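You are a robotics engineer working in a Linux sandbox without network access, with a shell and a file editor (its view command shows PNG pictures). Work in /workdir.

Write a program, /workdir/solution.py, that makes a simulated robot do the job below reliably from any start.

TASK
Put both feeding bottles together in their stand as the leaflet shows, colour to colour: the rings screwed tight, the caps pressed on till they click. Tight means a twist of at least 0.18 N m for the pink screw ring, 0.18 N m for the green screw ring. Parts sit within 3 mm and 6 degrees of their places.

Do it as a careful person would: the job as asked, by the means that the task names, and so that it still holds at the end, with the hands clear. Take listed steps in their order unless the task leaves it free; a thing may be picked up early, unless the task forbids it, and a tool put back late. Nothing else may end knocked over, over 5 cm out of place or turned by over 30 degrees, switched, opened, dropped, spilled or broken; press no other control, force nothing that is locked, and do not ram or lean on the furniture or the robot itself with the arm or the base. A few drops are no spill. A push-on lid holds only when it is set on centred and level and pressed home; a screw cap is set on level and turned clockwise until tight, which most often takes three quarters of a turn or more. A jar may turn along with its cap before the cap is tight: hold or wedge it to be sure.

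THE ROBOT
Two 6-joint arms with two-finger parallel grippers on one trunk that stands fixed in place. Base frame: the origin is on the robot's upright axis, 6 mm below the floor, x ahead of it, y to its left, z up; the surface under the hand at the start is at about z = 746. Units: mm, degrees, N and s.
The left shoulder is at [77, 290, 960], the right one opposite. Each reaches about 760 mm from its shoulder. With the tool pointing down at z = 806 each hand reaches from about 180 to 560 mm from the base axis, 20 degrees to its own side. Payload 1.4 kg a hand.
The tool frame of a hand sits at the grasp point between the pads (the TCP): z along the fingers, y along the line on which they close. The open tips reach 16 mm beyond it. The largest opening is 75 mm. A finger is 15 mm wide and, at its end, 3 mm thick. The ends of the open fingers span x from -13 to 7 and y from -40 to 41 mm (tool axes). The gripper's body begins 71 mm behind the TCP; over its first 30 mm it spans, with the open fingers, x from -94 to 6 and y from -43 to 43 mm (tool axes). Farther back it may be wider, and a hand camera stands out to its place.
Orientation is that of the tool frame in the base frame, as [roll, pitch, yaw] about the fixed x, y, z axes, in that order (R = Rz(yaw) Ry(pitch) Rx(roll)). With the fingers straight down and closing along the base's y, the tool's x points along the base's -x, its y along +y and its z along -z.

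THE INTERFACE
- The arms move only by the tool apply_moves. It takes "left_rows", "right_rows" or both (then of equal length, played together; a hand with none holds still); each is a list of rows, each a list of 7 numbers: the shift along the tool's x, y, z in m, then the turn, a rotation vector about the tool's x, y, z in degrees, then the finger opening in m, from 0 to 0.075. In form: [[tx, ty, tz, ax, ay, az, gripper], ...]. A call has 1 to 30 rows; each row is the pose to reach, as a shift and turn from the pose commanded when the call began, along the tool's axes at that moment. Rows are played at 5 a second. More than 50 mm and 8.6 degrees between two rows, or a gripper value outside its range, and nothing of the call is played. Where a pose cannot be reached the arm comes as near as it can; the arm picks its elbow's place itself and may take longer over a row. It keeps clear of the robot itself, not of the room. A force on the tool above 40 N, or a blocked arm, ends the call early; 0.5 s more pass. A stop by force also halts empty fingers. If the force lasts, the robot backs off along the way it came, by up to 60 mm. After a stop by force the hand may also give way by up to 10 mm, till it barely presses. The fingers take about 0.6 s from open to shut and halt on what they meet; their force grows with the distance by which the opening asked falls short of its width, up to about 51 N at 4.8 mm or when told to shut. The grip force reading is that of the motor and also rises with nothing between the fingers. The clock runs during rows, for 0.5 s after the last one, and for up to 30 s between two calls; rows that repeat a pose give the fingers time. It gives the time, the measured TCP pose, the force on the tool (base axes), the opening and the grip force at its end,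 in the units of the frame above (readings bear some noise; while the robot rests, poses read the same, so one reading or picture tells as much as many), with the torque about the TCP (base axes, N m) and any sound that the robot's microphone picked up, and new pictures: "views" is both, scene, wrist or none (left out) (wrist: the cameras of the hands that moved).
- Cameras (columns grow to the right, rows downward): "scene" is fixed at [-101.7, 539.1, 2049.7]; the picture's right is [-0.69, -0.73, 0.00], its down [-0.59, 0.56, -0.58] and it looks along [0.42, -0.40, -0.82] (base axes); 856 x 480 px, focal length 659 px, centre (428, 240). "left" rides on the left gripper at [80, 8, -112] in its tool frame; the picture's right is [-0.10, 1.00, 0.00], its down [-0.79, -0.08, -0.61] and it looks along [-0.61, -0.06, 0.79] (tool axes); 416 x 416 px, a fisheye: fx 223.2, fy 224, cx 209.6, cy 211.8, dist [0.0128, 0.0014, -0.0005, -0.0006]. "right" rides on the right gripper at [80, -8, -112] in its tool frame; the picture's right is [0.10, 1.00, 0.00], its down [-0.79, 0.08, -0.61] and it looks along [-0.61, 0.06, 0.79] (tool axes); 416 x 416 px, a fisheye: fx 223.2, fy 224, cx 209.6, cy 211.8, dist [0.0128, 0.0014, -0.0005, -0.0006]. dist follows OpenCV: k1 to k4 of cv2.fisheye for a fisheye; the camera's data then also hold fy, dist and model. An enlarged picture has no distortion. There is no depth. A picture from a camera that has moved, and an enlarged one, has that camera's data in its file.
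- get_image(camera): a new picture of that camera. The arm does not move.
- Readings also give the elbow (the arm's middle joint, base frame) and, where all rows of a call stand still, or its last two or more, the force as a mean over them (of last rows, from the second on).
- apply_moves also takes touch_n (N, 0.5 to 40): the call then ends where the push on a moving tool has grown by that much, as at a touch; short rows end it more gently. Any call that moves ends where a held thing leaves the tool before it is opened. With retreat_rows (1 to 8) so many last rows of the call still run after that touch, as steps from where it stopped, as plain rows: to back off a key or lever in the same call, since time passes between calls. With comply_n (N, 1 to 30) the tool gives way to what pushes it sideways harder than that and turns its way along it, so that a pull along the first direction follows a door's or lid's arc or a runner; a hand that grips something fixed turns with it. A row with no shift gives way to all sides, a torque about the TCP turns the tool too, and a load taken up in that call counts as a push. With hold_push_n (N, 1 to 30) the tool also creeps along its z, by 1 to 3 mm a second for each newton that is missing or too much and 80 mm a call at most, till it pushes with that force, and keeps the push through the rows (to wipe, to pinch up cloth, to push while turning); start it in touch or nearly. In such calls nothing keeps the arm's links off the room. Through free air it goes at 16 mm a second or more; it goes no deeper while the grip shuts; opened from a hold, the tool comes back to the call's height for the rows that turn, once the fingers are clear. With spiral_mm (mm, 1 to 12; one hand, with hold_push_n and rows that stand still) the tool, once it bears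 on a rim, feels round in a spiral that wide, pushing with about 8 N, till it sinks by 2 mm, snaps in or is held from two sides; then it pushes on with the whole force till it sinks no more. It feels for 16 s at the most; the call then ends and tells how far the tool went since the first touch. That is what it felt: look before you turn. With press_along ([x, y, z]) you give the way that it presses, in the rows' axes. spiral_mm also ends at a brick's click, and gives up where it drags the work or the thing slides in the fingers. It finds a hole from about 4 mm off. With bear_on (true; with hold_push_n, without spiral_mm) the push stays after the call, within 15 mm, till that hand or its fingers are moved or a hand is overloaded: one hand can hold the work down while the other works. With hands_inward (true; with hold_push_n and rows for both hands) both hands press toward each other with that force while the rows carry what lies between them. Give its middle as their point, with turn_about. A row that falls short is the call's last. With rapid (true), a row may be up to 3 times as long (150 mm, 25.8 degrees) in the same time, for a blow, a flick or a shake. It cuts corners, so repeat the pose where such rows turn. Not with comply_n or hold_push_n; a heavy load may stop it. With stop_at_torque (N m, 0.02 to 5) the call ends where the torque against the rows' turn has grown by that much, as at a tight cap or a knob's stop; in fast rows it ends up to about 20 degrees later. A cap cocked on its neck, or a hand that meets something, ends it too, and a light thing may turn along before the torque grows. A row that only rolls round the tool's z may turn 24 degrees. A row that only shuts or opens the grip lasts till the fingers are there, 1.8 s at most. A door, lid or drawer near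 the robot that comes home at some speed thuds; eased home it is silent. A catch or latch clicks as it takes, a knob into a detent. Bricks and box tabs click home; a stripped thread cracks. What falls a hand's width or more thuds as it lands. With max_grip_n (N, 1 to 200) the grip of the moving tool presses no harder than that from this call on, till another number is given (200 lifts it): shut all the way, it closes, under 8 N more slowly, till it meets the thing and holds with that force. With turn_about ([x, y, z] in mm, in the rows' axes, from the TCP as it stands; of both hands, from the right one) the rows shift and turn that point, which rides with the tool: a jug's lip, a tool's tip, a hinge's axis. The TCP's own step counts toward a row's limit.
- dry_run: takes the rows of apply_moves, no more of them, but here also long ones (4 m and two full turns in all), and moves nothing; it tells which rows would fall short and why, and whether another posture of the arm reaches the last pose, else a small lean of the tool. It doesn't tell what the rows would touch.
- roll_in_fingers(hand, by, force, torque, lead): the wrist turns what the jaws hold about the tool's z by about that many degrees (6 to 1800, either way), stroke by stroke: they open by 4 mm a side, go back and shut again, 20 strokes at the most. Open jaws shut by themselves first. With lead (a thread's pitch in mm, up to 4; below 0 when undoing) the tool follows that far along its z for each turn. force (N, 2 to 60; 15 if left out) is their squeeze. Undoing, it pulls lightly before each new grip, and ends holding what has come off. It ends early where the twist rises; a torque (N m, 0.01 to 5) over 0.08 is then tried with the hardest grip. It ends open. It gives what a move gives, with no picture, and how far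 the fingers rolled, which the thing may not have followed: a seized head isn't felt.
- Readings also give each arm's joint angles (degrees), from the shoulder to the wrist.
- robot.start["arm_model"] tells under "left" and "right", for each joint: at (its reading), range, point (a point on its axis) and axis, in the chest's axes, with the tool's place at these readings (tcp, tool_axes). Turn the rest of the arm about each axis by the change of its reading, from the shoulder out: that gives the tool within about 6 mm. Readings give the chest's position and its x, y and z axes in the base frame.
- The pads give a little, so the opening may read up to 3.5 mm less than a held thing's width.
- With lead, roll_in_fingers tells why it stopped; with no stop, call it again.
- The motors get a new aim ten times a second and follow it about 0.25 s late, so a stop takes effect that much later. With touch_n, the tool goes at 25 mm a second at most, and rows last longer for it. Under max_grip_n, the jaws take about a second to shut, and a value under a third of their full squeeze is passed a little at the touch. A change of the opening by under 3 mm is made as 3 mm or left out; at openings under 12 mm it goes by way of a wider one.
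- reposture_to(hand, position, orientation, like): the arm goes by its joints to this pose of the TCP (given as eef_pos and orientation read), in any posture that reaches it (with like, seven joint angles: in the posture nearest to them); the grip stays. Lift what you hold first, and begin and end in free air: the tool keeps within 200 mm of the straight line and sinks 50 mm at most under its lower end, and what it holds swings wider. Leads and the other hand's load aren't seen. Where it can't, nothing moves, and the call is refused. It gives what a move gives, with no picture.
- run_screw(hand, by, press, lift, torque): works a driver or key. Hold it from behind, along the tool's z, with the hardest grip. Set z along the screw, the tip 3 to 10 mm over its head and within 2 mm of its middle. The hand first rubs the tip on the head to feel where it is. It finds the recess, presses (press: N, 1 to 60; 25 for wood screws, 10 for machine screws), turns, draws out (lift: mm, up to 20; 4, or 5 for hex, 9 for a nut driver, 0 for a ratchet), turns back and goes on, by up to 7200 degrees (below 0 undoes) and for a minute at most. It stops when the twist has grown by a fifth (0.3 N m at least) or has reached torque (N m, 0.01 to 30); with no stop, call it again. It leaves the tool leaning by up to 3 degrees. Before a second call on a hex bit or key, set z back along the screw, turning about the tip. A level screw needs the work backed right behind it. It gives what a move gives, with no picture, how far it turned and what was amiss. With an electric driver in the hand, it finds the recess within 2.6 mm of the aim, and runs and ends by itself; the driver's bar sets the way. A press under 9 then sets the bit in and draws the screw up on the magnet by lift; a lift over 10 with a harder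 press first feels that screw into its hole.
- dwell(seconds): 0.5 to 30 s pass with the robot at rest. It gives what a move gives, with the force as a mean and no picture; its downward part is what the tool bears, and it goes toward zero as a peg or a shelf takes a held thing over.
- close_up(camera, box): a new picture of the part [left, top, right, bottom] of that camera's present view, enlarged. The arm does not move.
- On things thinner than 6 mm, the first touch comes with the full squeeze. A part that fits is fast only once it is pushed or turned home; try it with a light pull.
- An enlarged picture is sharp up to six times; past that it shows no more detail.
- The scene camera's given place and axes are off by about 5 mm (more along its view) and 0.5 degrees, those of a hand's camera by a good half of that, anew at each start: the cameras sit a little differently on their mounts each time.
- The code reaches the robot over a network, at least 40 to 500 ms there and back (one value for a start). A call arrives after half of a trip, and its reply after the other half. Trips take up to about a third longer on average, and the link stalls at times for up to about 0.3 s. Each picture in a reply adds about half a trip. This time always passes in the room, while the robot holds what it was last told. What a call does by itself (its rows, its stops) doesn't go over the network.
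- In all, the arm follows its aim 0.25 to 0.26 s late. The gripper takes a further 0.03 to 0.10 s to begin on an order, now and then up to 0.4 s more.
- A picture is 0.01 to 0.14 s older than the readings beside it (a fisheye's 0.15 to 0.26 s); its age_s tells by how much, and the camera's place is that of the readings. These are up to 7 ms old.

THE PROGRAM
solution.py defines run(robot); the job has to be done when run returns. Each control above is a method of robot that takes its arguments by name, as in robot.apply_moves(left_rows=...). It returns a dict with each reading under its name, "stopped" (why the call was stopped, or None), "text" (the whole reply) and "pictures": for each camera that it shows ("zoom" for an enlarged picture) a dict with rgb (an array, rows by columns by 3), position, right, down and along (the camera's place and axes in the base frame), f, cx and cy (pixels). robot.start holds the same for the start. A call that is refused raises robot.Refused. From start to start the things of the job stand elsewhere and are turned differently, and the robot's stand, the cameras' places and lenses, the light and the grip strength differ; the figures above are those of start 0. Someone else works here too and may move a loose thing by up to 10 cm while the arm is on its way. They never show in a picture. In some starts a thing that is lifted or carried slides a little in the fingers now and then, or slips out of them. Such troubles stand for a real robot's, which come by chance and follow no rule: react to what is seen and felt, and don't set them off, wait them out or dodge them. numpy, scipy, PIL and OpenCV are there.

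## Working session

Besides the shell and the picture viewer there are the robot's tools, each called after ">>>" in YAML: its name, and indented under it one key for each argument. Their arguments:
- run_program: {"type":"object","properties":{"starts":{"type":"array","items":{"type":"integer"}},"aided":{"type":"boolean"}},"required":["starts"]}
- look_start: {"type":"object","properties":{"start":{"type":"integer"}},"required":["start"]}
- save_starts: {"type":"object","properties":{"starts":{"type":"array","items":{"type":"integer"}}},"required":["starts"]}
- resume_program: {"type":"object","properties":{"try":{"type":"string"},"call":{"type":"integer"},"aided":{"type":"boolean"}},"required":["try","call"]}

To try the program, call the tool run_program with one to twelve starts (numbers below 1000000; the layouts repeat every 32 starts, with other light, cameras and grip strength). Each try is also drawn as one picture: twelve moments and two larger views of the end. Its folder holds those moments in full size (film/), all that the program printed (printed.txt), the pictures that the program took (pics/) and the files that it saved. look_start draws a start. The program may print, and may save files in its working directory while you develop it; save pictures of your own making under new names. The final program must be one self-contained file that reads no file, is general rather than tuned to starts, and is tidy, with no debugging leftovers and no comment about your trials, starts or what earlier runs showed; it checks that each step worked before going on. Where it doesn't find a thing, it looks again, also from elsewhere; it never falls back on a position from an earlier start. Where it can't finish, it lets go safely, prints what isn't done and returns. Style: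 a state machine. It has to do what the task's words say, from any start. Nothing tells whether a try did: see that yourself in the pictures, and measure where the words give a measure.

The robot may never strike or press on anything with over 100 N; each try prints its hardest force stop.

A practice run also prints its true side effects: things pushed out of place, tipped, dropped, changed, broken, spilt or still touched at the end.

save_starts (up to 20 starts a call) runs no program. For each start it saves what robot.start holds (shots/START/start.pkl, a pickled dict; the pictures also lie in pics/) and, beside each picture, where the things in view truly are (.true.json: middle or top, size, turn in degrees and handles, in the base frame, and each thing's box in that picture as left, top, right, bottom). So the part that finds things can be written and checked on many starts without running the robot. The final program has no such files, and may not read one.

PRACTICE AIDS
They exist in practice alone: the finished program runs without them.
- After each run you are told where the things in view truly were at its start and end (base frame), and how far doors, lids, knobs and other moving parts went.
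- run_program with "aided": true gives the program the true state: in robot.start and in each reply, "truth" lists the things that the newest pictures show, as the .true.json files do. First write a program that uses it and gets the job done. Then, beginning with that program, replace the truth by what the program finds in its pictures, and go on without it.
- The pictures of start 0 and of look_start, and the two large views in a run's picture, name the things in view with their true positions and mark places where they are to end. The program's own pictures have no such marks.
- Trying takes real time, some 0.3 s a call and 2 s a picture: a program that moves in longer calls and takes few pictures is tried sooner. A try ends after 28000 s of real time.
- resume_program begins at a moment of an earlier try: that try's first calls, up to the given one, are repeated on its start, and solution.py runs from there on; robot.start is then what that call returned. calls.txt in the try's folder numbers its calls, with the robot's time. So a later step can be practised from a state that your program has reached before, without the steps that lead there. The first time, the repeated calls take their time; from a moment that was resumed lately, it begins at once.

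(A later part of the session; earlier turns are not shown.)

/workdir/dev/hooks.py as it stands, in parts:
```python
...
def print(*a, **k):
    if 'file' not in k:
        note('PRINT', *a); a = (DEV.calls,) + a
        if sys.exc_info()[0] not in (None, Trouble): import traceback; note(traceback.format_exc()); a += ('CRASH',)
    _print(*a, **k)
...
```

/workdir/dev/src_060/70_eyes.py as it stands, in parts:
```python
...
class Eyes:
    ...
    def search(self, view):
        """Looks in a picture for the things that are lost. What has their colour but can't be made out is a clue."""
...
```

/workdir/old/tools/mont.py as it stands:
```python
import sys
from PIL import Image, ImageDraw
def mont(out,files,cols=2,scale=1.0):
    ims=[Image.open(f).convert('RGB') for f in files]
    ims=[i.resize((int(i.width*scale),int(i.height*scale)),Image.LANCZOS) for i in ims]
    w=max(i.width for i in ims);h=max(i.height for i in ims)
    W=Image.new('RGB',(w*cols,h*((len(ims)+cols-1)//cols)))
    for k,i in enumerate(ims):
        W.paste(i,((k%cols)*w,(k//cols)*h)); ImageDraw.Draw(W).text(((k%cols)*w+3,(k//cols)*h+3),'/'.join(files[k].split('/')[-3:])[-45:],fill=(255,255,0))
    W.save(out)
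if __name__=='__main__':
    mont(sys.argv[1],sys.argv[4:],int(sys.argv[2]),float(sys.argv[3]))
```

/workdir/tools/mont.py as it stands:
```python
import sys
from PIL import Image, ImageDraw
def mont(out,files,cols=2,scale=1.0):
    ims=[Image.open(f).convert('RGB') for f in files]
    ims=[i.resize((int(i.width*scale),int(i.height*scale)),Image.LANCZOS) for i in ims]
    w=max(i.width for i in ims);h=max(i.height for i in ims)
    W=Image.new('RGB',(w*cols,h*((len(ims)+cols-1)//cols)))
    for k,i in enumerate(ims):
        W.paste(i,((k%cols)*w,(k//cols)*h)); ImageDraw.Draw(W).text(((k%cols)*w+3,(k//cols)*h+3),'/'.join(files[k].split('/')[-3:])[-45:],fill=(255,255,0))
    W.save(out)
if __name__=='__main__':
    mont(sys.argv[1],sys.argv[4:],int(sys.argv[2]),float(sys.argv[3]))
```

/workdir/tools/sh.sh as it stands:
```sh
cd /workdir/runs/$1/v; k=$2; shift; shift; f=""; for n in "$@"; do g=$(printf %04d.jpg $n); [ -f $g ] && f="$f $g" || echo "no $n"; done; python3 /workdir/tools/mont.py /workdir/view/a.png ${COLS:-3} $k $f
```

```bash
cd /workdir && grep -h CLEARING runs/062_*/log.txt | head; awk '$1>=44 && $1<=165' runs/062_start181/log.txt | grep -vE "settle|  line|follow" | cut -c1-170
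```

```text
33    CLEARING amber teat 12.0 None
33    CLEARING amber teat 15.5 None
44    saw l grey leaflet 0.99 0.48 s0 [654.7 192.6 873.4] 
45    in hand True amber teat 0.93 0.60 2 [ 0.3 -0.3  0.1  0.1  0.9 -0. ] 
45 SET_DOWN
52 RELEASE
54 CHECK
55    saw l grey leaflet 0.99 0.41 s0 [654.4 192.3 873.7] 
56      cand amber teat 0 0.86 0.98 1.00
56    FOUND amber teat 0
56    saw l amber teat 0.86 1.00 s2 [468.9 261.3 760.7] 
56 CHOOSE
56 PICK left pink bottle to wood stand cost 1 alpha 10 h 86 [-57.  34.   3. -47.  -1.  -3.] 
59    miss wood stand 0.00 0.81
59    miss wood stand 0.00 0.81
59    LOST wood stand
60    saw l pink bottle 0.76 1.00 s3 [270.9 -33.2 803.4] 
62    saw l pink bottle 0.80 1.00 s6 [270.5 -33.3 803.8] 
64    shut 51.0
64 LIFT
65 CARRY
68    in hand True pink bottle 0.69 0.90 1 [ 2.7  0.1  4.1 -0.2 -2.1  0.1] 
68 SET_DOWN
73 RELEASE
76 CHECK
77    miss pink cap 0.61 0.75
78    FOUND pink bottle 0
78    saw l pink bottle 0.80 1.00 s4 [270.9  20.4 803.9] 
78    find_at True pink bottle ['0.80 1.00', '0.78 1.00'] [ 0.1  0.6 -4.9  0.2  0.1 -0. ]
78 CHOOSE
78 SEARCH
80    miss pink bottle 0.39 1.00
80    saw l grey leaflet 0.94 0.76 s0 [654.7 192.4 873.7] 
81    miss pink bottle 0.05 1.00
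81    miss pink bottle 0.05 1.00
81    LOST pink bottle
81 CHOOSE
81 SEARCH
85    saw r grey leaflet 1.00 0.82 s0 [655.2 192.3 872.8] 
86      cand wood stand 0 0.85 0.85 0.99
86      cand wood stand 0 0.85 0.85 0.99
86    FOUND wood stand 0
86    saw r wood stand 0.85 0.99 s0 [396.9  45.3 758. ] 
87    FOUND pink bottle 0
87    saw r pink bottle 0.94 1.00 s0 [270.2  20.5 803. ] 
87    find_at True pink bottle ['0.94 1.00', '0.94 1.00'] [-0.8 -0.1 -1.   0.   0.   0.1]
87 CHOOSE
87 PICK left pink bottle to wood stand cost 1 alpha 15 h 86 [-52.  22.  23. -59.  -1.  -0.] 
91    saw l grey leaflet 0.89 0.40 s0 [655.3 192.3 872.8] 
92    saw l pink bottle 0.75 1.00 s2 [270.7  20.8 803.1] 
94    saw l pink bottle 0.73 1.00 s2 [270.7  20.7 803.2] 
96    shut 50.9
96 LIFT
97 CARRY
99    miss wood stand 0.58 0.63
99    saw l grey leaflet 0.95 0.49 s0 [655.2 192.2 873. ] 
100    miss wood stand 0.46 0.63
100    miss wood stand 0.44 0.63
101    in hand False pink bottle 0.43 0.76 0 [0. 0. 0. 0. 0. 0.] 
101 PRINT carry: the pink bottle is not in the hand as it should be
101 RECOVER
102 CARRY
103    miss wood stand 0.56 0.62
103    saw l grey leaflet 0.95 0.49 s0 [655.2 192.2 873. ] 
104    miss wood stand 0.23 0.62
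104    miss wood stand 0.23 0.62
104    LOST wood stand
105    find_at False wood stand ['0.37 0.62', '0.37 0.63'] [0. 0. 0. 0. 0. 0.]
106    in hand True pink bottle 0.50 0.75 0 [0. 0. 0. 0. 0. 0.] 
106 PRINT carry: the pink bottle or its place has shifted
106 RECOVER
107 CARRY
109    saw l grey leaflet 0.96 0.54 s0 [655.3 192.2 873. ] 
110    in hand False pink bottle 0.28 0.80 0 [0. 0. 0. 0. 0. 0.] 
112 SET_DOWN
114 RELEASE
116 CHECK
117    miss blue tube 0.34 1.00
117    saw l grey leaflet 0.92 0.66 s0 [655.2 192.3 873.1] 
118    miss blue tube 0.29 1.00
118    miss blue tube 0.29 1.00
118    LOST blue tube
119    find_at False pink bottle ['0.42 1.00', '0.41 1.00'] [0. 0. 0. 0. 0. 0.]
119 CHOOSE
119 SEARCH
121 CHOOSE
121 SEARCH
123 CHOOSE
123 SEARCH
125    saw l grey leaflet 0.86 0.88 s0 [655.4 192.1 873. ] 
126    find_at False wood stand ['0.43 1.00', '0.45 1.00'] [0. 0. 0. 0. 0. 0.]
126 CHOOSE
126 SEARCH
128    saw l grey leaflet 0.96 0.62 s0 [655.3 192.2 873. ] 
129    FOUND wood stand 0
129    saw l wood stand 0.46 1.00 s1 [398.4  45.5 758.2] 
129    find_at True wood stand ['0.46 1.00', '0.42 1.00'] [ 1.3  0.1  0.  -0.   0.  -0.7]
129 CHOOSE
129 SEARCH
131    miss pink ring 0.62 1.00
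131    saw l grey leaflet 0.89 0.98 s0 [655.4 192.3 873. ] 
131    miss wood stand 0.10 0.71
132    saw l pink ring 0.83 1.00 s0 [259.7 330.1 752.2] 
133      cand blue tube 82.3 0.97 0.98 1.00
133    FOUND blue tube 82.3
133    saw l blue tube 0.97 1.00 s0 [499.  464.9 752.6] 
134    FOUND pink bottle 0
134    saw l pink bottle 0.58 1.00 s1 [428.3 417.6 803.4] 
134    find_at True pink bottle ['0.58 1.00', '0.56 1.00'] [-0.8 -1.6 -1.4  0.1 -0.5 -0.1]
134 CHOOSE
134 PICK left pink bottle to wood stand cost 2 alpha 30 h 86 [ 22.  22.  25. -69. -21. -42.] 
136    saw l grey leaflet 0.97 0.74 s0 [655.5 192.4 872.8] 
136    miss wood stand 0.03 1.00
137    miss pink bottle 0.62 1.00
137    LOST pink bottle
137 PRINT pick: the pink bottle is no longer in front of the fingers
137 RECOVER
138 CHOOSE
138 SEARCH
140    saw l grey leaflet 0.79 0.96 s0 [655.2 192.1 873. ] 
141    FOUND pink bottle 0
141    saw l pink bottle 0.56 1.00 s1 [427.8 417.4 803.2] 
141    find_at True pink bottle ['0.56 1.00', '0.60 1.00'] [ 0.1 -0.8  0.   0.   0.  -0. ]
141 CHOOSE
141 PICK left pink bottle to wood stand cost 2 alpha 10 h 86 [ 17.  33.   6. -48.  -0.  -1.] 
143    miss pink bottle 0.43 1.00
143    saw l grey leaflet 0.92 0.69 s0 [655.2 192.1 873. ] 
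144    miss pink bottle 0.48 1.00
144    miss pink bottle 0.46 1.00
144    LOST pink bottle
145    find_at False pink bottle ['0.04 1.00', '0.04 1.00'] [0. 0. 0. 0. 0. 0.]
145 CHOOSE
145 SEARCH
147    miss blue tube 0.62 1.00
147    saw l grey leaflet 1.00 0.56 s0 [655.2 192.1 873. ] 
148    saw l blue tube 0.68 1.00 s1 [498.9 464.4 752. ] 
149    find_at False pink bottle ['0.15 1.00', '0.13 1.00'] [0. 0. 0. 0. 0. 0.]
149 CHOOSE
149 SEARCH
151    saw l grey leaflet 0.98 0.43 s0 [655.1 192.3 872.9] 
151 CHOOSE
151 SEARCH
153    miss pink ring 0.48 1.00
153    saw l grey leaflet 0.76 0.86 s0 [655.  192.2 873.1] 
153    miss wood stand 0.00 1.00
154      cand pink bottle 0 0.65 0.53 1.00
156    FOUND pink bottle 0
156    saw l pink bottle 0.66 1.00 s8 [428.  417.4 803.5] 
156    find_at True pink bottle ['0.59 1.00', '0.65 1.00'] [ 0.3 -0.   0.3 -0.  -0.   4.2]
156 CHOOSE
156 PICK left green bottle to wood stand cost 2 alpha 25 h 86 [-31.  44. -10. -58.  -0.   1.] 
158    saw l grey leaflet 0.97 0.44 s0 [654.9 192.1 873.2] 
159    saw l green bottle 0.82 1.00 s2 [487.9  46.3 803.2] 
161    saw l green bottle 0.87 0.96 s1 [487.9  46.3 803.2] 
164    shut 50.9
164 LIFT
165 CARRY
```

```bash
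cd /workdir && cat src/70_eyes.py
```

```text
# ---------------------------------------------------------------- looking

class View(Picture):
    """A picture from a hand's camera, placed by what is known of its arm."""

    def __init__(self, shot, arm, table_tint):
        axes = Rotation.from_matrix(np.c_[shot["right"], shot["down"], shot["along"]]).as_matrix()
        self.arm, self.mount = arm, inverse(arm.shoulder @ tool_frame(arm.readings)) @ pose(axes, shot["position"])
        super().__init__(shot, arm.camera(self.mount), table_tint)

    @property
    def eye(self):
        return self.place[:3, 3]

    @cached_property
    def _slopes(self):
        return self.arm.camera_slopes(self.mount)

    def slopes_at(self, point):
        """How something seen at a point moves with the arm's errors."""
        return lever(point - self.eye) @ self._slopes

    def refresh(self):
        self.place = self.arm.camera(self.mount)


class Eyes:
    """Takes pictures, and keeps the world's things and the arms' errors in line with them."""
    NEAR = 330

    def __init__(self, body, world):
        self.body, self.world = body, world
        self.lenses = {arm: View(body.robot.start["pictures"][arm.name], arm, None) for arm in body.arms}
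        self.postures = {arm: arm.readings for arm in body.arms}
        self.clues, self.thorough = {}, False

    def _view(self, arm, shot):
        kept, fresh = np.ones(len(arm.errors)), np.zeros(len(arm.errors))
        kept[arm.PLAY] = np.exp(-norm(arm.readings - self.postures[arm]) / 30)
        fresh[arm.PLAY] = arm.PLAY_SIZE * np.sqrt(1 - kept[arm.PLAY] ** 2)
        self.world.belief.loosen(arm, doubt_of(fresh), kept)
        arm.nudge((kept - 1) * arm.errors)
        self.postures[arm] = arm.readings
        return View(shot, arm, self.lenses[arm].table_tint)

    def wide(self, arm):
        view = self._view(arm, self.body.call("get_image", camera=arm.name)["pictures"][arm.name])
        if view.table_tint is None:
            spots = np.array(list(itertools.product(range(380, 580, 15), range(-350, 351, 20),
                                                    [self.world.table.height])))
            pixels = view.project(spots[~self.world.hidden(view.eye, spots)])
            view.table_tint = self.lenses[arm].table_tint = commonest_tint(view.rgb, pixels[view.shows(pixels)])
        return view

    def close(self, arm, points, margin=15):
        """An enlarged picture of some points, with a margin round them."""
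        lens = self.lenses[arm]
        lens.refresh()
        size = lens.rgb.shape[0]
        pixels = np.clip(lens.project(points), 0, size)
        scale = lens.scale(points.mean(axis=0))
        half = int(np.clip(max(np.ptp(pixels, axis=0).max() / 2 + margin * scale, 70 * scale), size / 12, size / 3))
        middle = np.clip((pixels.min(axis=0) + pixels.max(axis=0)) / 2, half, size - half).astype(int)
        reply = self.body.call("close_up", camera=arm.name, box=np.r_[middle - half, middle + half].tolist())
        return self._view(arm, reply["pictures"]["zoom"])

    def look_at(self, arm, thing, support=None):
        """An enlarged picture of a thing and of what is near it of its support."""
        points = apply(thing.pose, thing.shape.corners)
        if support:
            more = apply(support.pose, support.shape.corners)
            points = np.vstack([points, more[norm(more - thing.pose[:3, 3], axis=1) < 90]])
        return self.close(arm, points)

    def fit(self, view, thing, guess, doubt, shape=None):
        backdrop = np.zeros(view.rgb.shape[:2], np.uint8)
        for other in self.world.parts:
            if other is not thing and other.colour == thing.colour and other.state != LOST:
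                backdrop |= view.cover(apply(other.pose, other.shape.painted))
        fingers = hand_balls(1, view.arm.opening)[:ON_FINGERS]

        def blends(points):
            mirrored = (cdist(points, apply(view.arm.tool, fingers[:, :3])) - fingers[:, 3]).min(axis=1) < 5
            return mirrored | (sample(backdrop, view.project(points)) > 0)

        if thing.kind == "tube" and self.world.in_a_bottle(apply(guess, 70 * Z)):
            shape = SHAPES["tube's head"]
        return fit_shape(view, shape or thing.shape, thing.colour, guess, doubt,
                         lambda points: self.world.hidden(view.eye, points, [thing]), blends)

    def measure(self, view, thing, slack=1):
        """Fits a thing near where it is believed to be."""
        doubt = self.world.belief.doubt_about({**thing.slopes, view.arm: -view.slopes_at(thing.pose[:3, 3])})
        carry = lever(thing.pose[:3, 3] - thing.middle)
        return self.fit(view, thing, thing.pose, doubt + slack ** 2 * carry @ carry.T)

    @staticmethod
    def _trust(view, thing, fit):
        """The weight of a fit, allowing for the flaws of the shapes."""
        middle = apply(fit.pose, thing.shape.middle)
        depth, carry = np.r_[0.007 * (middle - view.eye), 0, 0, 0], lever(fit.pose[:3, 3] - middle)
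        flaws = ((doubt_of(0.25, 0.25, 0.25, 1, 1, 1) + np.outer(depth, depth))
                 * (60 if thing.colour == "grey" else 9 if thing.carrier else 1))
        flaws[:3, :3] += np.eye(3) * (0.3 / view.scale(middle)) ** 2
        return np.linalg.solve(np.eye(6) + fit.weight @ carry @ flaws @ carry.T, fit.weight)

    def learn(self, view, thing, fit):
        """Corrects the thing and the arm by a fit."""
        slopes = {**thing.slopes, view.arm: -view.slopes_at(fit.pose[:3, 3])}
        self.world.belief.correct(slopes, step_between(thing.pose, fit.pose), self._trust(view, thing, fit))
        view.refresh()

    def confirm(self, view, thing, strict=False):
        """Learns from a thing if the picture shows it where it is believed to be. False where it is missing there."""
        fit, close = self.measure(view, thing), view.fisheye is None
        if close and not fit.good:
            self.world.stir(thing.carrier or thing)
            fit = max(fit, self.measure(view, thing, slack=2), key=lambda one: one.merit)
        if fit.good and (close or fit.seen > 0.4):
            self.learn(view, thing, fit)
        steady = thing.carrier or thing is self.world.stand
        return (fit.good or fit.seen < 0.4
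                or (close and ((fit.likely and not strict) or bool(steady and fit.support > 0.35))))

    def review(self, arm):
        """Checks the things in view against a new picture, and looks in it for those that are lost."""
        view = self.wide(arm)
        loose = sorted((t for t in self.world.things if t.state == LOOSE), key=lambda t: norm(t.middle - view.eye))
        tops = [t.riders[-1] for t in loose if t.riders and not self.world.lost()]  # a lost part may hide them
        missing = [t for t in loose + tops if not self.confirm(view, t) and t is not self.world.leaflet]
        for thing in missing:
            near = norm(thing.middle - view.eye) < self.NEAR
            if near and (thing.carrier or thing).state == LOOSE and not self.confirm(self.look_at(arm, thing), thing):
                thing.become(LOST)
        view.refresh()
        self.search(view)
        return view

    def _fit_about(self, view, thing, frame, spreads):
        """The best fit about at a pose; in a thorough search, a part may also be perched there askew or end for end."""
        def fit_from(guess, spread):
            carry = lever(guess[:3, 3] - apply(guess, pivot))
            return self.fit(view, thing, guess, carry @ doubt_of(*[spread] * 3, *[1.5 * spread] * 3) @ carry.T)

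        pivot = thing.part.holds[0] * Z if thing.kind in PARTS else thing.shape.middle
        fits = [fit_from(frame, spread) for spread in spreads]
        if self.thorough and thing.kind in PARTS:
            fits += [fit_from(raised(frame @ about(pivot, tilt), rise), 6)
                     for tilt in circle(28, 0, 6) for rise in (5, 25)]
            fits.append(fit_from(end_for_end(thing.shape, max(fits, key=lambda one: one.merit).pose), 2))
        return max(fits, key=lambda one: one.merit + 0.05 * (one is fits[0] and not self.thorough))

    def find_at(self, view, thing, frame):
        """Looks for a thing about at a pose, however it is propped up there. Tells whether it is found."""
        fit = self._fit_about(view, thing, frame, (2, 6))
        if fit.good or (fit.likely and alike(fit.pose, frame, 6, 5)):
            self.world.put(thing, fit.pose)
            self.learn(view, thing, fit)
            return True
        return False

    def find_in_hand(self, view, most_swing=180):
        """Measures how the load sits between the fingers, where it may have swung so far. Tells whether it is found."""
        arm, thing = view.arm, view.arm.load
        pad = apply(arm.tool, PAD)

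        def doubt_at(frame, *deviations):
            carry = lever(frame[:3, 3] - pad) @ np.kron(np.eye(2), arm.tool[:3, :3])
            return carry @ doubt_of(*deviations) @ carry.T

        def fits(spread, swung):
            guess = about(pad, swung * arm.tool[:3, 1]) @ thing.pose
            doubt = spread ** 2 * doubt_at(guess, 2, 1, 2, 1.5, 3, 1.5)
            return [self.fit(view, thing, guess, doubt, Squashed(thing.shape, share)) for share in thing.part.squashes]

        fit = max(fits(0.7, 0), key=lambda one: one.merit)
        for swung in (0, 25, -25, 50, -50):
            if fit.support < (0.72 if swung else 0.9):
                others = [one for one in fits(3, swung) if alike(one.pose, thing.pose, np.inf, most_swing)]
                fit = max([fit, *others], key=lambda one: one.merit + 0.06 * (one is fit))
        if fit.good:
            miss, weight = step_between(thing.pose, fit.pose), self._trust(view, thing, fit)
            doubt = doubt_at(thing.pose, 0.7, 1.2, 0.7, 1, 2, 1)
            doubt *= max(1, surprise_of(miss, weight, doubt) / 8) ** 2
            step = np.linalg.solve(np.linalg.inv(doubt) + weight, weight @ miss)
            arm.hold = inverse(arm.tool) @ nudged(thing.pose, step)
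            arm.nudge(0)
        return fit.good or (fit.likely and alike(fit.pose, thing.pose, 8, 8))

    def search(self, view):
        """Looks in a picture for the things that are lost. What has their colour but can't be made out is a clue."""
        for colour in ("wood", "pink", "green", "blue", "amber", "grey"):
            free = self._free(view, [self.world.stand] if self.thorough and colour != "amber" else [])
            for blob, spot in self._blobs(view, colour, free):
                lost = {t.kind: t for t in self.world.things
                        if t.state == LOST and t.colour == colour and t.kind != "leaflet"}
                fallen = [thing for thing in lost.values()
                          if self.thorough and thing.pose is not None and thing.kind in PARTS]
                if (not self._identify(view, blob, free, lost.values(), False)
                        and not self._identify(view, blob, free, fallen, True)):
                    self.clues[colour] = spot
        if self.world.leaflet.state == LOST:
            self._find_leaflet(view)
        for thing in self.world.lost():
            if thing.pose is not None:
                self._find_again(view, thing)

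    def _find_again(self, view, thing):
        """Looks for a lost part where it was, and where it belongs."""
        for frame in [thing.seat_on(support) for support in self.world.places_for(thing)] + [thing.pose]:
            if self._fit_about(view, thing, frame, (3.5,)).support > 0.45:
                found = self.find_at(self.close(view.arm, apply(frame, thing.shape.corners), 25), thing, frame)
                view.refresh()
                if found:
                    return self.world.note_seated()

    def _free(self, view, ignored):
        """A mask of the pixels that no known thing covers."""
        covered = np.zeros(view.rgb.shape[:2], np.uint8)
        for thing in self.world.things:
            if thing.state != LOST and thing not in [self.world.leaflet, *ignored]:
                covered |= view.cover(apply(thing.pose, thing.shape.pieces))
        return 1 - cv2.dilate(covered, np.ones((3, 3), np.uint8))

    def _blobs(self, view, colour, free):
        """Free patches of a lost thing's colour that lie on the table, with their spots there, the largest first."""
        world = self.world
        if not any(thing.state == LOST and thing.colour == colour for thing in world.things):
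            return
        share = view.colour("wood") / 2 + view.colour("amber") if colour in ("wood", "amber") else view.colour(colour)
        mask = np.uint8(share > 0.5) & free
        _, labels, stats, centres = cv2.connectedComponentsWithStats(mask, connectivity=4)
        for label in 1 + np.argsort(-stats[1:, cv2.CC_STAT_AREA]):
            spot = view.on_level(centres[label], world.table.height + 30)
            area = stats[label, cv2.CC_STAT_AREA] / view.scale(spot) ** 2
            if 350 < area < 40000 and 100 < spot[0] < 950 and abs(spot[1]) < 800:
                blob = np.uint8(labels == label)
                around = cv2.dilate(blob, np.ones((3, 3), np.uint8), iterations=int(15 * view.scale(spot)) + 2) > blob
                if view.colour("table")[around].mean() > 0.2:
                    border = cv2.findContours(blob, cv2.RETR_EXTERNAL, cv2.CHAIN_APPROX_SIMPLE)[0]
                    yield cv2.drawContours(blob, border, -1, 1, -1), spot

    def _lay_over(self, view, blob, free, shape, tilt, bearing):
        """How well a resting shape can cover a blob, and its pose when it does."""
        def centre_of(mask):
            moments = cv2.moments(mask, True)
            return np.array([moments["m10"], moments["m01"]]) / max(moments["m00"], 1)

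        frame = shift(self.world.table.height * Z) @ resting(shape, tilt, bearing)
        paint = apply(frame, shape.painted.mean(axis=(0, 1)))
        spot = view.on_level(centre_of(blob), paint[2])
        frame = shift(spot - paint) @ frame
        frame = shift(spot - view.on_level(centre_of(view.cover(apply(frame, shape.painted))), paint[2])) @ frame
        cover = view.cover(apply(frame, shape.painted)) & (free | blob)
        return cv2.countNonZero(cover & blob) / cv2.countNonZero(cover | blob), frame

    def _fit_new(self, view, thing, tilt, guess, slack):
        """Fits a thing that rests on the table at that tilt, in about the guessed direction from the camera."""
        frame = shift(self.world.table.height * Z) @ resting(thing.shape, tilt, bearing_of(guess, tilt))
        middle = view.on_level(view.project(apply(guess, thing.shape.middle)), apply(frame, thing.shape.middle)[2])
        frame = shift(middle * [1, 1, 0]) @ frame
        turning = 10 if tilt % 180 or thing not in self.world.parts else 1
        doubt = self.world.belief.doubt_about({self.world.table: World.RISE, view.arm: -view.slopes_at(middle)})
        weight = np.linalg.inv(doubt + doubt_of(200, 200, 2 * slack, 1.5 * slack, 1.5 * slack, turning))
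        ray = unit(middle - view.eye)
        weight[:3, :3] += (np.eye(3) - np.outer(ray, ray)) / (2 + thing.shape.size / 10) ** 2
        carry = lever(frame[:3, 3] - middle)
        doubt = carry @ np.linalg.inv(weight) @ carry.T
        fit = self.fit(view, thing, frame, doubt)
        fit.support -= max(surprise_of(step_between(frame, fit.pose), fit.weight, doubt) - 15, 0) / 150
        return fit

    def _identify(self, view, blob, free, things, propped):
        """Tells whether a blob is one of the things, and notes how that rests or is propped up."""
        guesses, slack = [], 8 if propped else 1
        for thing in things:
            for tilt in range(0, 181, 30) if propped else thing.shape.rests:
                bearings = range(0, 360, 15) if tilt % 180 or thing not in self.world.parts else [0]
                laid = sorted((self._lay_over(view, blob, free, thing.shape, tilt, bearing) for bearing in bearings),
                              key=lambda one: -one[0])
                guesses += [(overlap, thing, tilt, frame) for overlap, frame in laid[:4]]
        least = max([0.55] + [guess[0] for guess in guesses]) - 0.22
        rough = [(self._fit_new(view, thing, tilt, frame, slack), thing, tilt)
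                 for overlap, thing, tilt, frame in guesses if overlap > least]
        rough = sorted((one for one in rough if one[0].merit > 0.55 and one[0].seen > 0.55),
                       key=lambda one: -one[0].merit)
        if not rough:
            return False
        close = self.close(view.arm, apply(rough[0][0].pose, rough[0][1].shape.corners), 25)
        guesses = [(thing, tilt, fit.pose) for fit, thing, tilt in rough]
        guesses += [(thing, 180 - tilt, end_for_end(thing.shape, frame))
                    for thing, tilt, frame in guesses if tilt and (propped or 180 - tilt in thing.shape.rests)]
        fit, thing, tilt = max(((self._fit_new(close, thing, tilt, frame, slack), thing, tilt)
                                for thing, tilt, frame in guesses),
                               key=lambda one: one[0].merit + 0.04 * (one[2] == 0))
        if fit.support < (0.8 if propped or tilt == 180 else 0.72) or fit.seen < (0.75 if propped else 0.55):
            return False
        if propped:
            self.world.put(thing, fit.pose)
        else:
            self.world.lay(thing, fit.pose, tilt)
        self.learn(close, thing, fit)
        view.refresh()
        return True

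    def _find_leaflet(self, view):
        """Finds the leaflet by its lower edges; it faces the robot from behind the parts."""
        leaflet = self.world.leaflet
        edges = leaflet.shape.outline(view.eye, leaflet.colour, 20)
        x, y, bearing = np.mgrid[480:800:8, -450:451:12, -21:22:3].reshape(3, -1)
        frames = shift(np.c_[x, y, np.full(len(x), self.world.table.height)]) @ spin(Z, bearing)
        inside, outside = (np.array_split(view.project(apply(frames, edges.points + way * edges.outward)), 4)
                           for way in (-14, 14))
        scores = [(sample(view.colour("grey"), a) * sample(view.colour("table"), b) * view.shows(a)).sum(axis=1)
                  for a, b in zip(inside, outside)]
        fit = self.fit(view, leaflet, frames[np.argmax(np.concatenate(scores))], doubt_of(8, 8, 2, 1, 1, 2))
        if fit.support > 0.7 and fit.seen > 0.55 and fit.weight[1, 1] > 0.5:
            self.world.lay(leaflet, fit.pose, 0)
            self.learn(view, leaflet, fit)
```

```bash
cd /workdir && COLS=4 bash tools/sh.sh 062_start181 0.75 59 60 80 81 86 100 101 118 129 137 144 156
```

```text
(no output)
```

View /workdir/view/a.png

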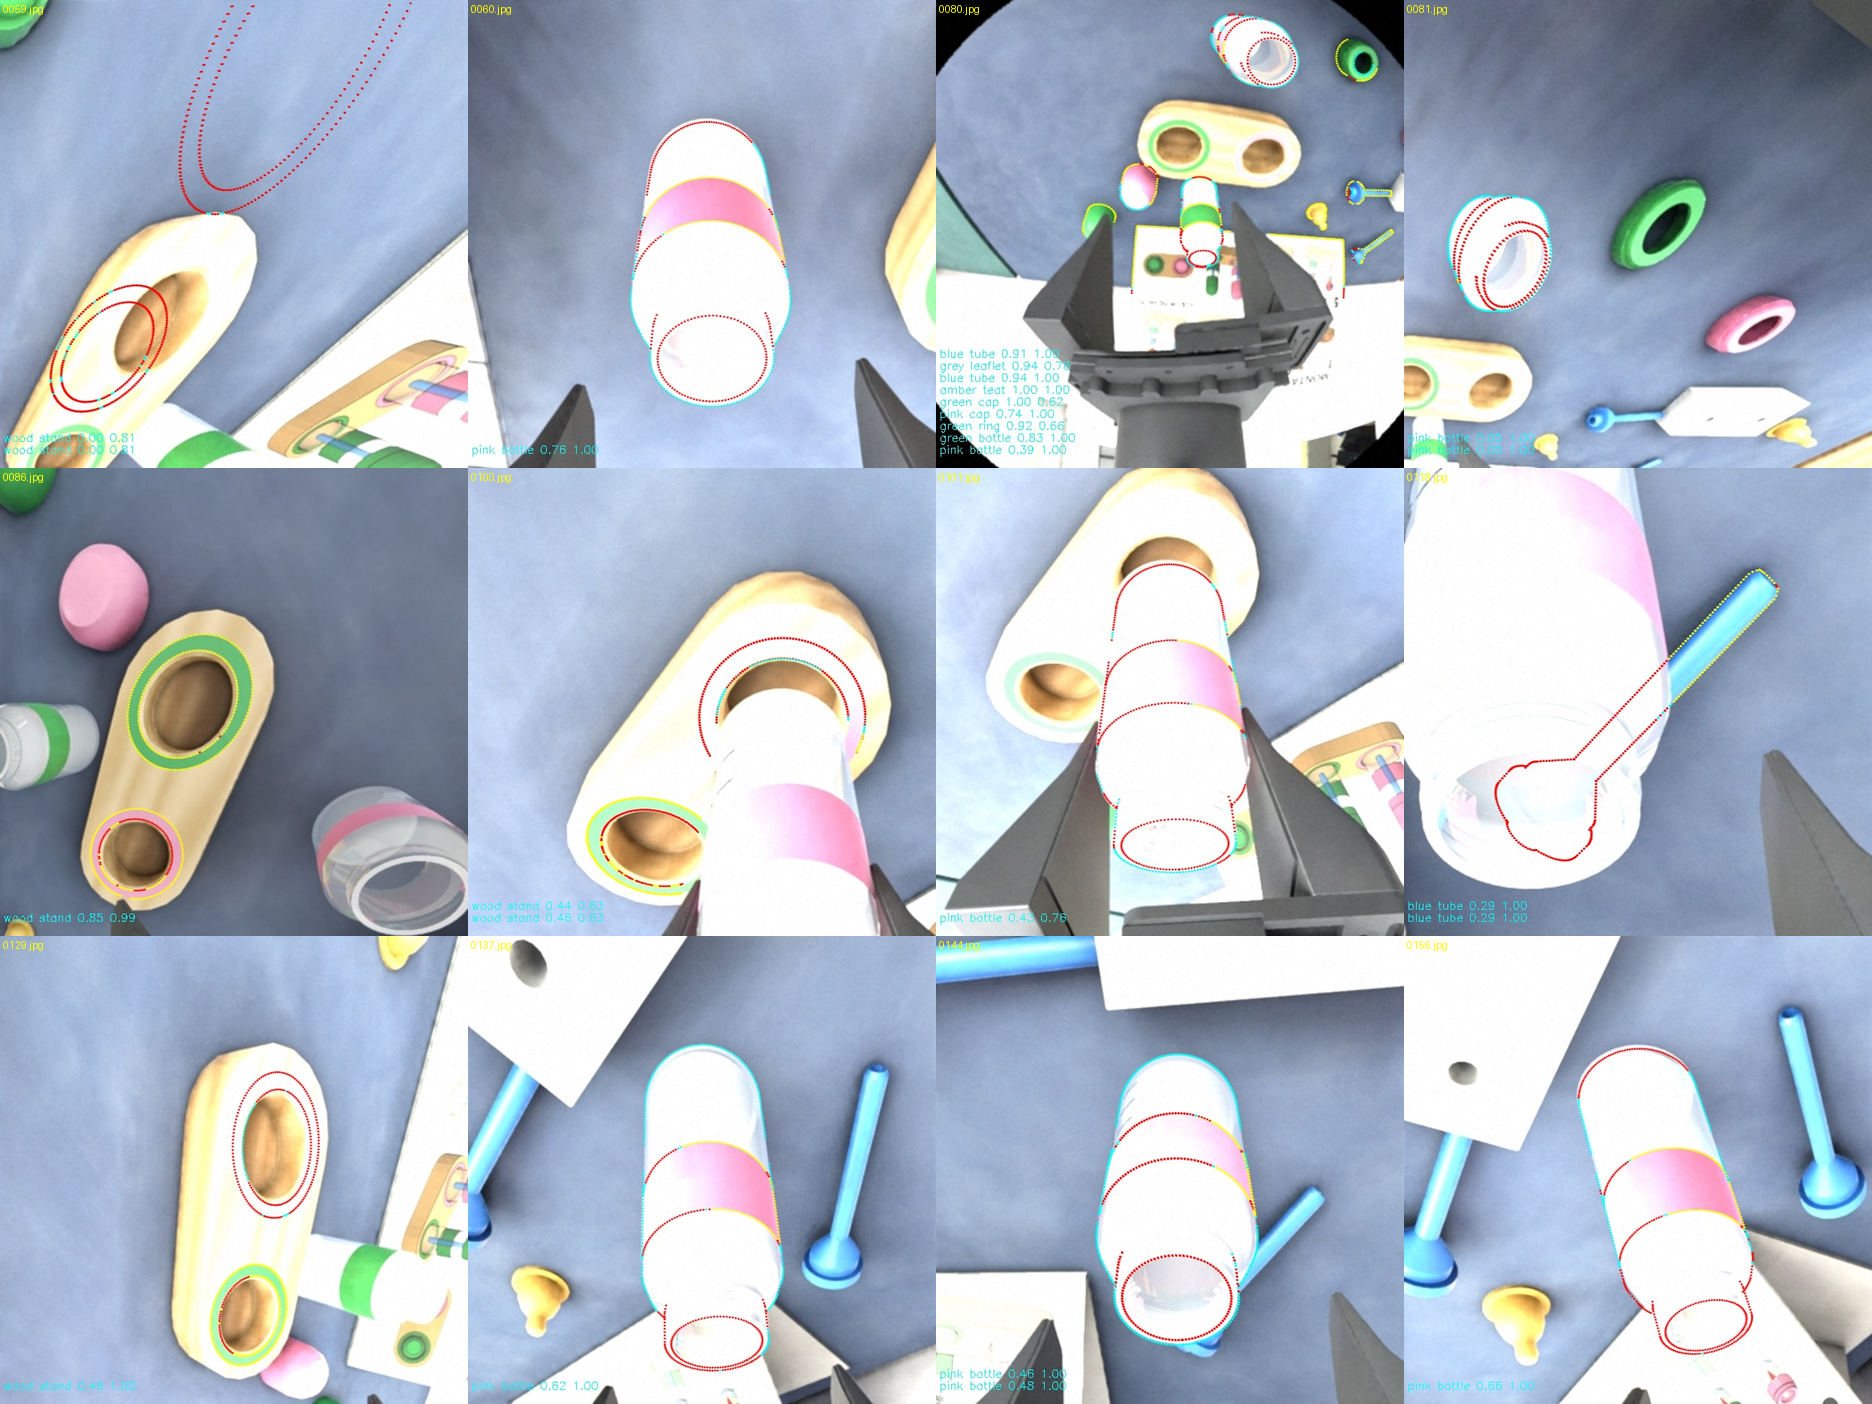

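```bash
cd /workdir && sed -n '1,/^class Picture/p' src/30_vision.py; sed -n '/^class Fit/,$p' src/30_vision.py
```

```text
# ---------------------------------------------------------------- pictures

# Each colour is a stretch in the plane (log R/G, log B/G), measured from the colour of the table.
COLOURS = {
    "table": ((-0.03, 0.04), (0.02, -0.04)),
    "grey": ((0.08, -0.14), (0.17, -0.27)),
    "pink": ((0.34, -0.11), (1.50, 0.42)),
    "green": ((-0.16, -0.48), (-1.30, -1.20)),
    "blue": ((-0.25, 0.10), (-1.30, 0.70)),
    "amber": ((0.27, -0.62), (0.52, -1.50)),
    "wood": ((0.27, -0.43), (0.60, -0.88)),
}
TINT_RANGE, TINT_CELLS = 1.6, 256
import collections; TRACES = collections.deque(maxlen=1)  # DEBUG


def colour_tables():
    """For each colour, how surely a tint belongs to it."""
    axis = np.linspace(-TINT_RANGE, TINT_RANGE, TINT_CELLS)
    grid = np.stack(np.meshgrid(axis, axis, indexing="ij"), axis=-1)
    weights = {}
    for name, ends in COLOURS.items():
        start, way = np.array(ends[0]), np.subtract(ends[1], ends[0])
        share = np.clip((grid - start) @ way / (way @ way), 0, 1)
        weights[name] = np.exp(-norm(grid - start - share[..., None] * way, axis=-1) / 0.025)
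    total = sum(weights.values())
    weights["amber"] += weights["wood"] / 2  # where it gleams, amber is as pale as wood
    return {name: np.float32(weight / total) for name, weight in weights.items()}


COLOUR_TABLES = colour_tables()


def tints_of(rgb):
    logs = np.log(cv2.GaussianBlur(np.float32(rgb), (0, 0), 0.7) + 6)
    return np.dstack([logs[..., 0] - logs[..., 1], logs[..., 2] - logs[..., 1]])


def commonest_tint(rgb, pixels):
    tints = sample(tints_of(rgb), pixels)
    similar = norm(tints[:, None] - tints, axis=2) < 0.06
    return np.median(tints[similar[np.argmax(similar.sum(axis=1))]], axis=0)


def sample(image, pixels):
    flat = np.float32(pixels.reshape(pixels.shape[0], -1, 2))
    values = cv2.remap(image, flat, None, cv2.INTER_LINEAR, borderMode=cv2.BORDER_REPLICATE)
    return values.reshape(pixels.shape[:-1] + image.shape[2:])


class Picture:
class Fit:
    """A pose found in a picture.

    The weight is the inverse covariance of a step that nudges it. Of the coloured outline, the share
    seen was in view and the share support was found; detail also counts the edges without a colour,
    and filled is the share that has the right colour just inside it.
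    """
    pose: np.ndarray
    weight: np.ndarray
    support: float = 0.0
    detail: float = 0.0
    seen: float = 0.0
    filled: float = 0.0

    @property
    def good(self):
        return self.support > 0.62 and self.seen > 0.15

    @property
    def likely(self):
        """Whether the thing seems to be there, even if its pose is not sure."""
        return self.support + self.filled / 5 > 0.55 and self.seen > 0.15

    @property
    def merit(self):
        return (0.8 * self.support + 0.2 * self.detail) * min(1, self.seen + 0.3)


def trace(picture, frame, edges):
    """Points of an outline in the room and in the picture, with its normals in the picture."""
    points = apply(frame, edges.points)
    pixels = picture.project(points)
    along = picture.project(points + 0.1 * edges.tangents @ frame[:3, :3].T) - pixels
    outward = picture.project(points + 0.1 * edges.outward @ frame[:3, :3].T) - pixels
    normals = unit(along[:, ::-1] * [1, -1])
    return points, pixels, normals * np.where((normals * outward).sum(axis=1) < 0, -1, 1)[:, None]


def best_slide(picture, pixels, normals, colours, reach, stride):
    """The shift in the picture that lays an outline best on the borders of its colours."""
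    steps = np.arange(-np.ceil(reach / stride), np.ceil(reach / stride) + 1) * stride
    slides = np.stack(np.meshgrid(steps, steps), axis=-1).reshape(-1, 2)
    score = np.zeros(len(slides))
    for name in set(colours) - {"any"}:
        chosen = colours == name
        share = cv2.GaussianBlur(picture.colour(name), (0, 0), stride / 2)
        spots, across = pixels[chosen][:, None] + slides, stride * normals[chosen][:, None]
        score += np.maximum(sample(share, spots - across) - sample(share, spots + across), 0).sum(axis=0)
    return slides[np.argmax(score * (1 - 0.25 * (norm(slides, axis=1) / reach) ** 2))]


def find_edges(picture, pixels, normals, colours, reach):
    """How far along its normal each edge truly lies, and how surely it was found there."""
    offsets, found = np.zeros(len(pixels)), np.zeros(len(pixels), bool)
    stride = max(1.0, reach / 10)
    steps = np.arange(-np.ceil(reach / stride) - 3, np.ceil(reach / stride) + 4) * stride
    for name in set(colours) - {"any"}:
        chosen = colours == name
        share = sample(picture.colour(name), pixels[chosen][:, None] + normals[chosen][:, None] * steps[:, None])
        means = (share[:, :-2] + share[:, 1:-1] + share[:, 2:]) / 3
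        fall = means[:, :-4] - means[:, 4:]
        best = np.argmax(fall * np.exp(-0.3 * (steps[3:-3] / reach) ** 2), axis=1)
        offsets[chosen], found[chosen] = steps[3:-3][best], fall[np.arange(len(best)), best] > 0.4
    if reach < 4:
        offsets *= found
        steps = np.arange(-5, 5.1, 0.5)
        values = sample(picture.rgb, pixels[:, None] + normals[:, None] * (offsets[:, None] + steps)[..., None])
        slopes = gaussian_filter1d(values, 1.5, axis=1, order=1)
        hues = slopes - np.where(colours == "any", 0, 0.6)[:, None, None] * slopes.mean(axis=2, keepdims=True)
        strength = norm(hues, axis=2)
        best = 5 + np.argmax(strength[:, 5:-5], axis=1)
        before, peak, after = (strength[np.arange(len(best)), best + k] for k in (-1, 0, 1))
        offsets += steps[best] + np.clip(0.25 * (before - after) / (before - 2 * peak + after - 1e-9), -0.5, 0.5)
        found = (peak >= np.maximum(before, after)) * np.where(found, peak > 1, UNCOLOURED * (peak > 3))
    return offsets, found


def edge_slopes(picture, frame, points, pixels, normals):
    """How each edge moves along its normal when the pose is nudged."""
    moves = np.stack([((picture.project(points + 0.05 * axis) - pixels) * normals).sum(axis=1) / 0.05
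                      for axis in (X, Y, Z)], axis=1)
    return np.c_[moves, np.radians(np.cross(points - frame[:3, 3], moves))]


def fit_shape(picture, shape, colour, guess, doubt, hidden, blends):
    """Fits a shape near a guessed pose with that covariance.

    hidden(points) tells which points can't be seen, and blends(points) which show against the shape's own colour.
    """
    middle = apply(guess, shape.middle)
    scale = picture.scale(middle)

    def visible_edges(frame):
        edges = shape.outline(apply(inverse(frame), picture.place[:3, 3]), colour, max(1.0, 2.0 / scale))
        points = apply(frame, edges.points)
        shown, coloured = picture.shows(picture.project(points)) & ~hidden(points), (edges.colours != "any").sum()
        edges.colours = np.where(blends(points), "any", edges.colours)
        return edges.part(shown), (shown & (edges.colours != "any")).sum() / max(coloured, 1)

    frame = guess
    edges, seen = visible_edges(frame)
    if len(edges.points) < 10:
        return Fit(guess, np.zeros((6, 6)))
    few = edges.part(slice(None, None, len(edges.points) // 80 + 1))
    points, pixels, normals = trace(picture, frame, few)
    slopes = edge_slopes(picture, frame, points, pixels, normals)
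    reach = 2.8 * np.sqrt((slopes @ doubt * slopes).sum(axis=1).max())
    stride = max(2.0, 2.5 * scale, reach / 16)
    if reach > 3 * stride:
        slide = best_slide(picture, pixels, normals, few.colours, reach, stride)
        moves = (picture.project(middle + np.eye(3)) - picture.project(middle)).T @ lever(middle - guess[:3, 3])[:3]
        frame = nudged(guess, doubt @ moves.T @ np.linalg.solve(moves @ doubt @ moves.T + np.eye(2), slide))
        reach = 3 * stride
    reaches = [3.0, 3.0, 3.0]
    while reaches[0] < 0.8 * reach:
        reaches.insert(0, reaches[0] * 1.6)
    prior = np.diag(1 / np.r_[np.ones(6), 0.15, 0.4] ** 2)
    prior[:6, :6] = np.linalg.inv(doubt)
    for count, reach in enumerate(reaches):
        if count == len(reaches) - 2:
            edges, seen = visible_edges(frame)
        plain = edges.colours == "any"
        if (~plain).sum() < 10:
            return Fit(guess, np.zeros((6, 6)))
        points, pixels, normals = trace(picture, frame, edges)
        offsets, found = find_edges(picture, pixels, normals, edges.colours, reach)
        slopes = np.c_[edge_slopes(picture, frame, points, pixels, normals), ~plain, plain]
        noise = max(reach / 3 - 0.5, 0.5) * np.sqrt(max(1, len(pixels) / 80)) * np.where(plain, 2, 1)
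        step = np.zeros(8)
        for tolerance in (reach / 2, reach / 4, reach / 5):
            weights = found / (1 + ((offsets - slopes @ step) / tolerance) ** 2) ** 2 / noise ** 2
            weight = slopes.T @ (weights[:, None] * slopes)
            step = np.linalg.solve(weight + prior,
                                   slopes.T @ (weights * offsets) + prior @ np.r_[step_between(frame, guess), 0, 0])
        frame = nudged(frame, step)
    agree = found * (abs(offsets - slopes @ step) < max(0.9, 0.45 * scale))
    weight = weight[:6, :6] - weight[:6, 6:] @ np.linalg.solve((weight + prior)[6:, 6:], weight[6:, :6])
    TRACES.append((picture, pixels, agree))  # DEBUG
    inside = pixels - max(2, 1.5 * scale) * normals
    filled = sum(sample(picture.colour(name), inside[edges.colours == name]).sum()
                 for name in set(edges.colours[~plain]))
    support = min(agree[~plain].mean(), 2 * (agree[~plain] == 1).mean())
    return Fit(frame, weight, support, (agree > 0).mean(), seen, filled / (~plain).sum())
```

```bash
cd /workdir && awk '$1>=535 && $1<=583' runs/062_start181/log.txt | grep -vE "settle|  line|follow|leaflet" | cut -c1-150 | head -60; python3 - <<'E'
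import glob,cv2,numpy as np,re
best={}
for f in glob.glob('/workdir/runs/*/pics/000_[lr]*.png')+glob.glob('/workdir/shots/*/pics/000_[lr]*.png'):
    s=int(re.search(r'(?:start|shots/)(\d+)',f).group(1)); cam=f.split('_')[-1][0]
    if (s,cam) in best: continue
    a=cv2.imread(f).astype(float); c=a[20:260,60:356].reshape(-1,3)
    l=np.log(c+6); m=(l[:,0]-l[:,2]>.2)&(l[:,0]-l[:,2]<.75)&(l[:,0]-l[:,1]>.1)
    best[s,cam]=(np.percentile(c[m,1],80) if m.sum()>2000 else 0,(a.min(axis=2)>247).mean())
v=np.array([x[0] for x in best.values()]); print(len(v),np.percentile(v,[1,10,50,90,95,98,99,100]).round())
print([(k,int(x[0]),round(x[1],2)) for k,x in sorted(best.items(),key=lambda e:-e[1][0])[:20]])
E
ls runs | sed 's/.*start//' | sort -n | uniq | tr '\n' ' '
```

```text
535    saw l green ring 1.00 1.00 s1 [227.7 158.8 752.6] 
536    FOUND pink bottle 0
536    saw l pink bottle 0.53 1.00 s1 [389.6  97.6 811.6] 
536    find_at True pink bottle ['0.53 1.00', '0.53 1.00'] [ 1.1  0.5  0.  -0.  -0.  -0.1]
536 CHOOSE
536 PICK left pink ring to pink bottle cost 8 alpha 30 h 12 [ -6.  12.  63. -77.  30.  86.] 
540    saw l pink ring 0.90 1.00 s0 [259.2 329.7 752.8] 
542    saw l pink ring 0.96 1.00 s0 [259.2 329.9 752.8] 
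544    shut 47.7
544 LIFT
545 CARRY
547    miss pink bottle 0.25 1.00
548    miss pink bottle 0.03 1.00
548    miss pink bottle 0.03 1.00
548    LOST pink bottle
549    in hand False pink ring 0.36 0.67 1 [0. 0. 0. 0. 0. 0.] 
549 PRINT carry: the pink ring is not in the hand as it should be
549 RECOVER
550 CARRY
553    in hand False pink ring 0.41 0.67 0 [0. 0. 0. 0. 0. 0.] 
554 SET_DOWN
560 RELEASE
562 CHECK
564      cand pink ring 0 0.80 0.84 1.00
564      cand pink ring 0 0.80 0.85 1.00
564    FOUND pink ring 0
564    saw l pink ring 0.80 1.00 s0 [491.6 239.3 752.3] 
564 CHOOSE
564 SEARCH
566    miss wood stand 0.49 0.66
567    FOUND pink bottle 0
567    saw l pink bottle 0.61 1.00 s1 [389.2  98.  811.6] 
567    find_at True pink bottle ['0.61 1.00', '0.62 1.00'] [ 0.7  1.  -0.  -0.  -0.  -0. ]
567 CHOOSE
567 PICK left pink ring to pink bottle cost 7 alpha 30 h 12 [-12.  40.  19. -84.  15.  28.] 
570    saw l pink ring 0.85 1.00 s0 [491.7 240.3 752.3] 
572    saw l pink ring 0.81 1.00 s2 [491.9 240.2 752.2] 
575    shut 47.7
575 LIFT
576 CARRY
578    miss pink bottle 0.00 1.00
579    miss pink bottle 0.06 1.00
579    miss pink bottle 0.02 1.00
579    LOST pink bottle
580    in hand True pink ring 0.83 0.39 1 [-12.5  -0.5  -6.3   1.    3.1  -0.5] 
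580 PRINT carry: the pink ring or its place has shifted
580 RECOVER
581 CARRY
581 PRINT carry: the pink ring cannot be put down as it is held
581 RECOVER
582 CARRY
582 PRINT carry: the pink ring cannot be put down as it is held
582 RECOVER
583 CARRY
583 PRINT carry: the pink ring cannot be put down as it is held
583 RECOVER
498 [ 66.  75.  95. 117. 124. 128. 137. 169.]
[((39, 'r'), 169, np.float64(0.0)), ((181, 'l'), 161, np.float64(0.25)), ((1024, 'l'), 140, np.float64(0.07)), ((48, 'r'), 138, np.float64(0.06)), ((132, 'r'), 137, np.float64(0.11)), ((85, 'r'), 137, np.float64(0.11)), ((1058, 'l'), 131, np.float64(0.02)), ((1028, 'r'), 131, np.float64(0.1)), ((143, 'r'), 130, np.float64(0.0)), ((135, 'r'), 129, np.float64(0.03)), ((12, 'r'), 128, np.float64(0.09)), ((1026, 'r'), 128, np.float64(0.08)), ((1078, 'l'), 128, np.float64(0.13)), ((1074, 'l'), 127, np.float64(0.1)), ((140, 'r'), 127, np.float64(0.03)), ((90, 'l'), 126, np.float64(0.06)), ((60, 'r'), 126, np.float64(0.0)), ((48, 'l'), 126, np.float64(0.0)), ((1042, 'l'), 126, np.float64(0.0)), ((1059, 'r'), 126, np.float64(0.01))]
0 1 2 3 4 5 6 7 8 9 10 11 12 13 14 15 16 17 18 19 20 21 22 23 24 25 26 27 28 29 30 31 32 33 34 35 36 40 41 48 49 50 54 55 58 60 62 64 66 74 83 89 90 92 98 111 122 126 143 181 213 245 277 300 301 302 303 304 305 306 307 308 309 310 311 400 401 402 403 404 405 406 407 408 1016 1017 1018 1019 1020 1021 1022 1023 1024 1025 1026 1027 1028 1029 1030 1031 1032 1033 1034 1035 1036 1037 1038 1039 1040 1041 1042 1043 1044 1045 1046 1047 1048 1049 1050 1051 1052 1053 1054 1055 1056 1057 1058 1059 1060 1061 1062 1063 1064 1065 1066 1067 1068 1069 1070 1071 1072 1073 1074 1075 1076 1077 1078 1079 1080 1081 1082 1083 1084 1085 1088 1120 
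```

```bash
cd /workdir && COLS=4 bash tools/sh.sh 062_start181 0.75 536 547 548 549 553 566 579 580
```

```text
(no output)
```

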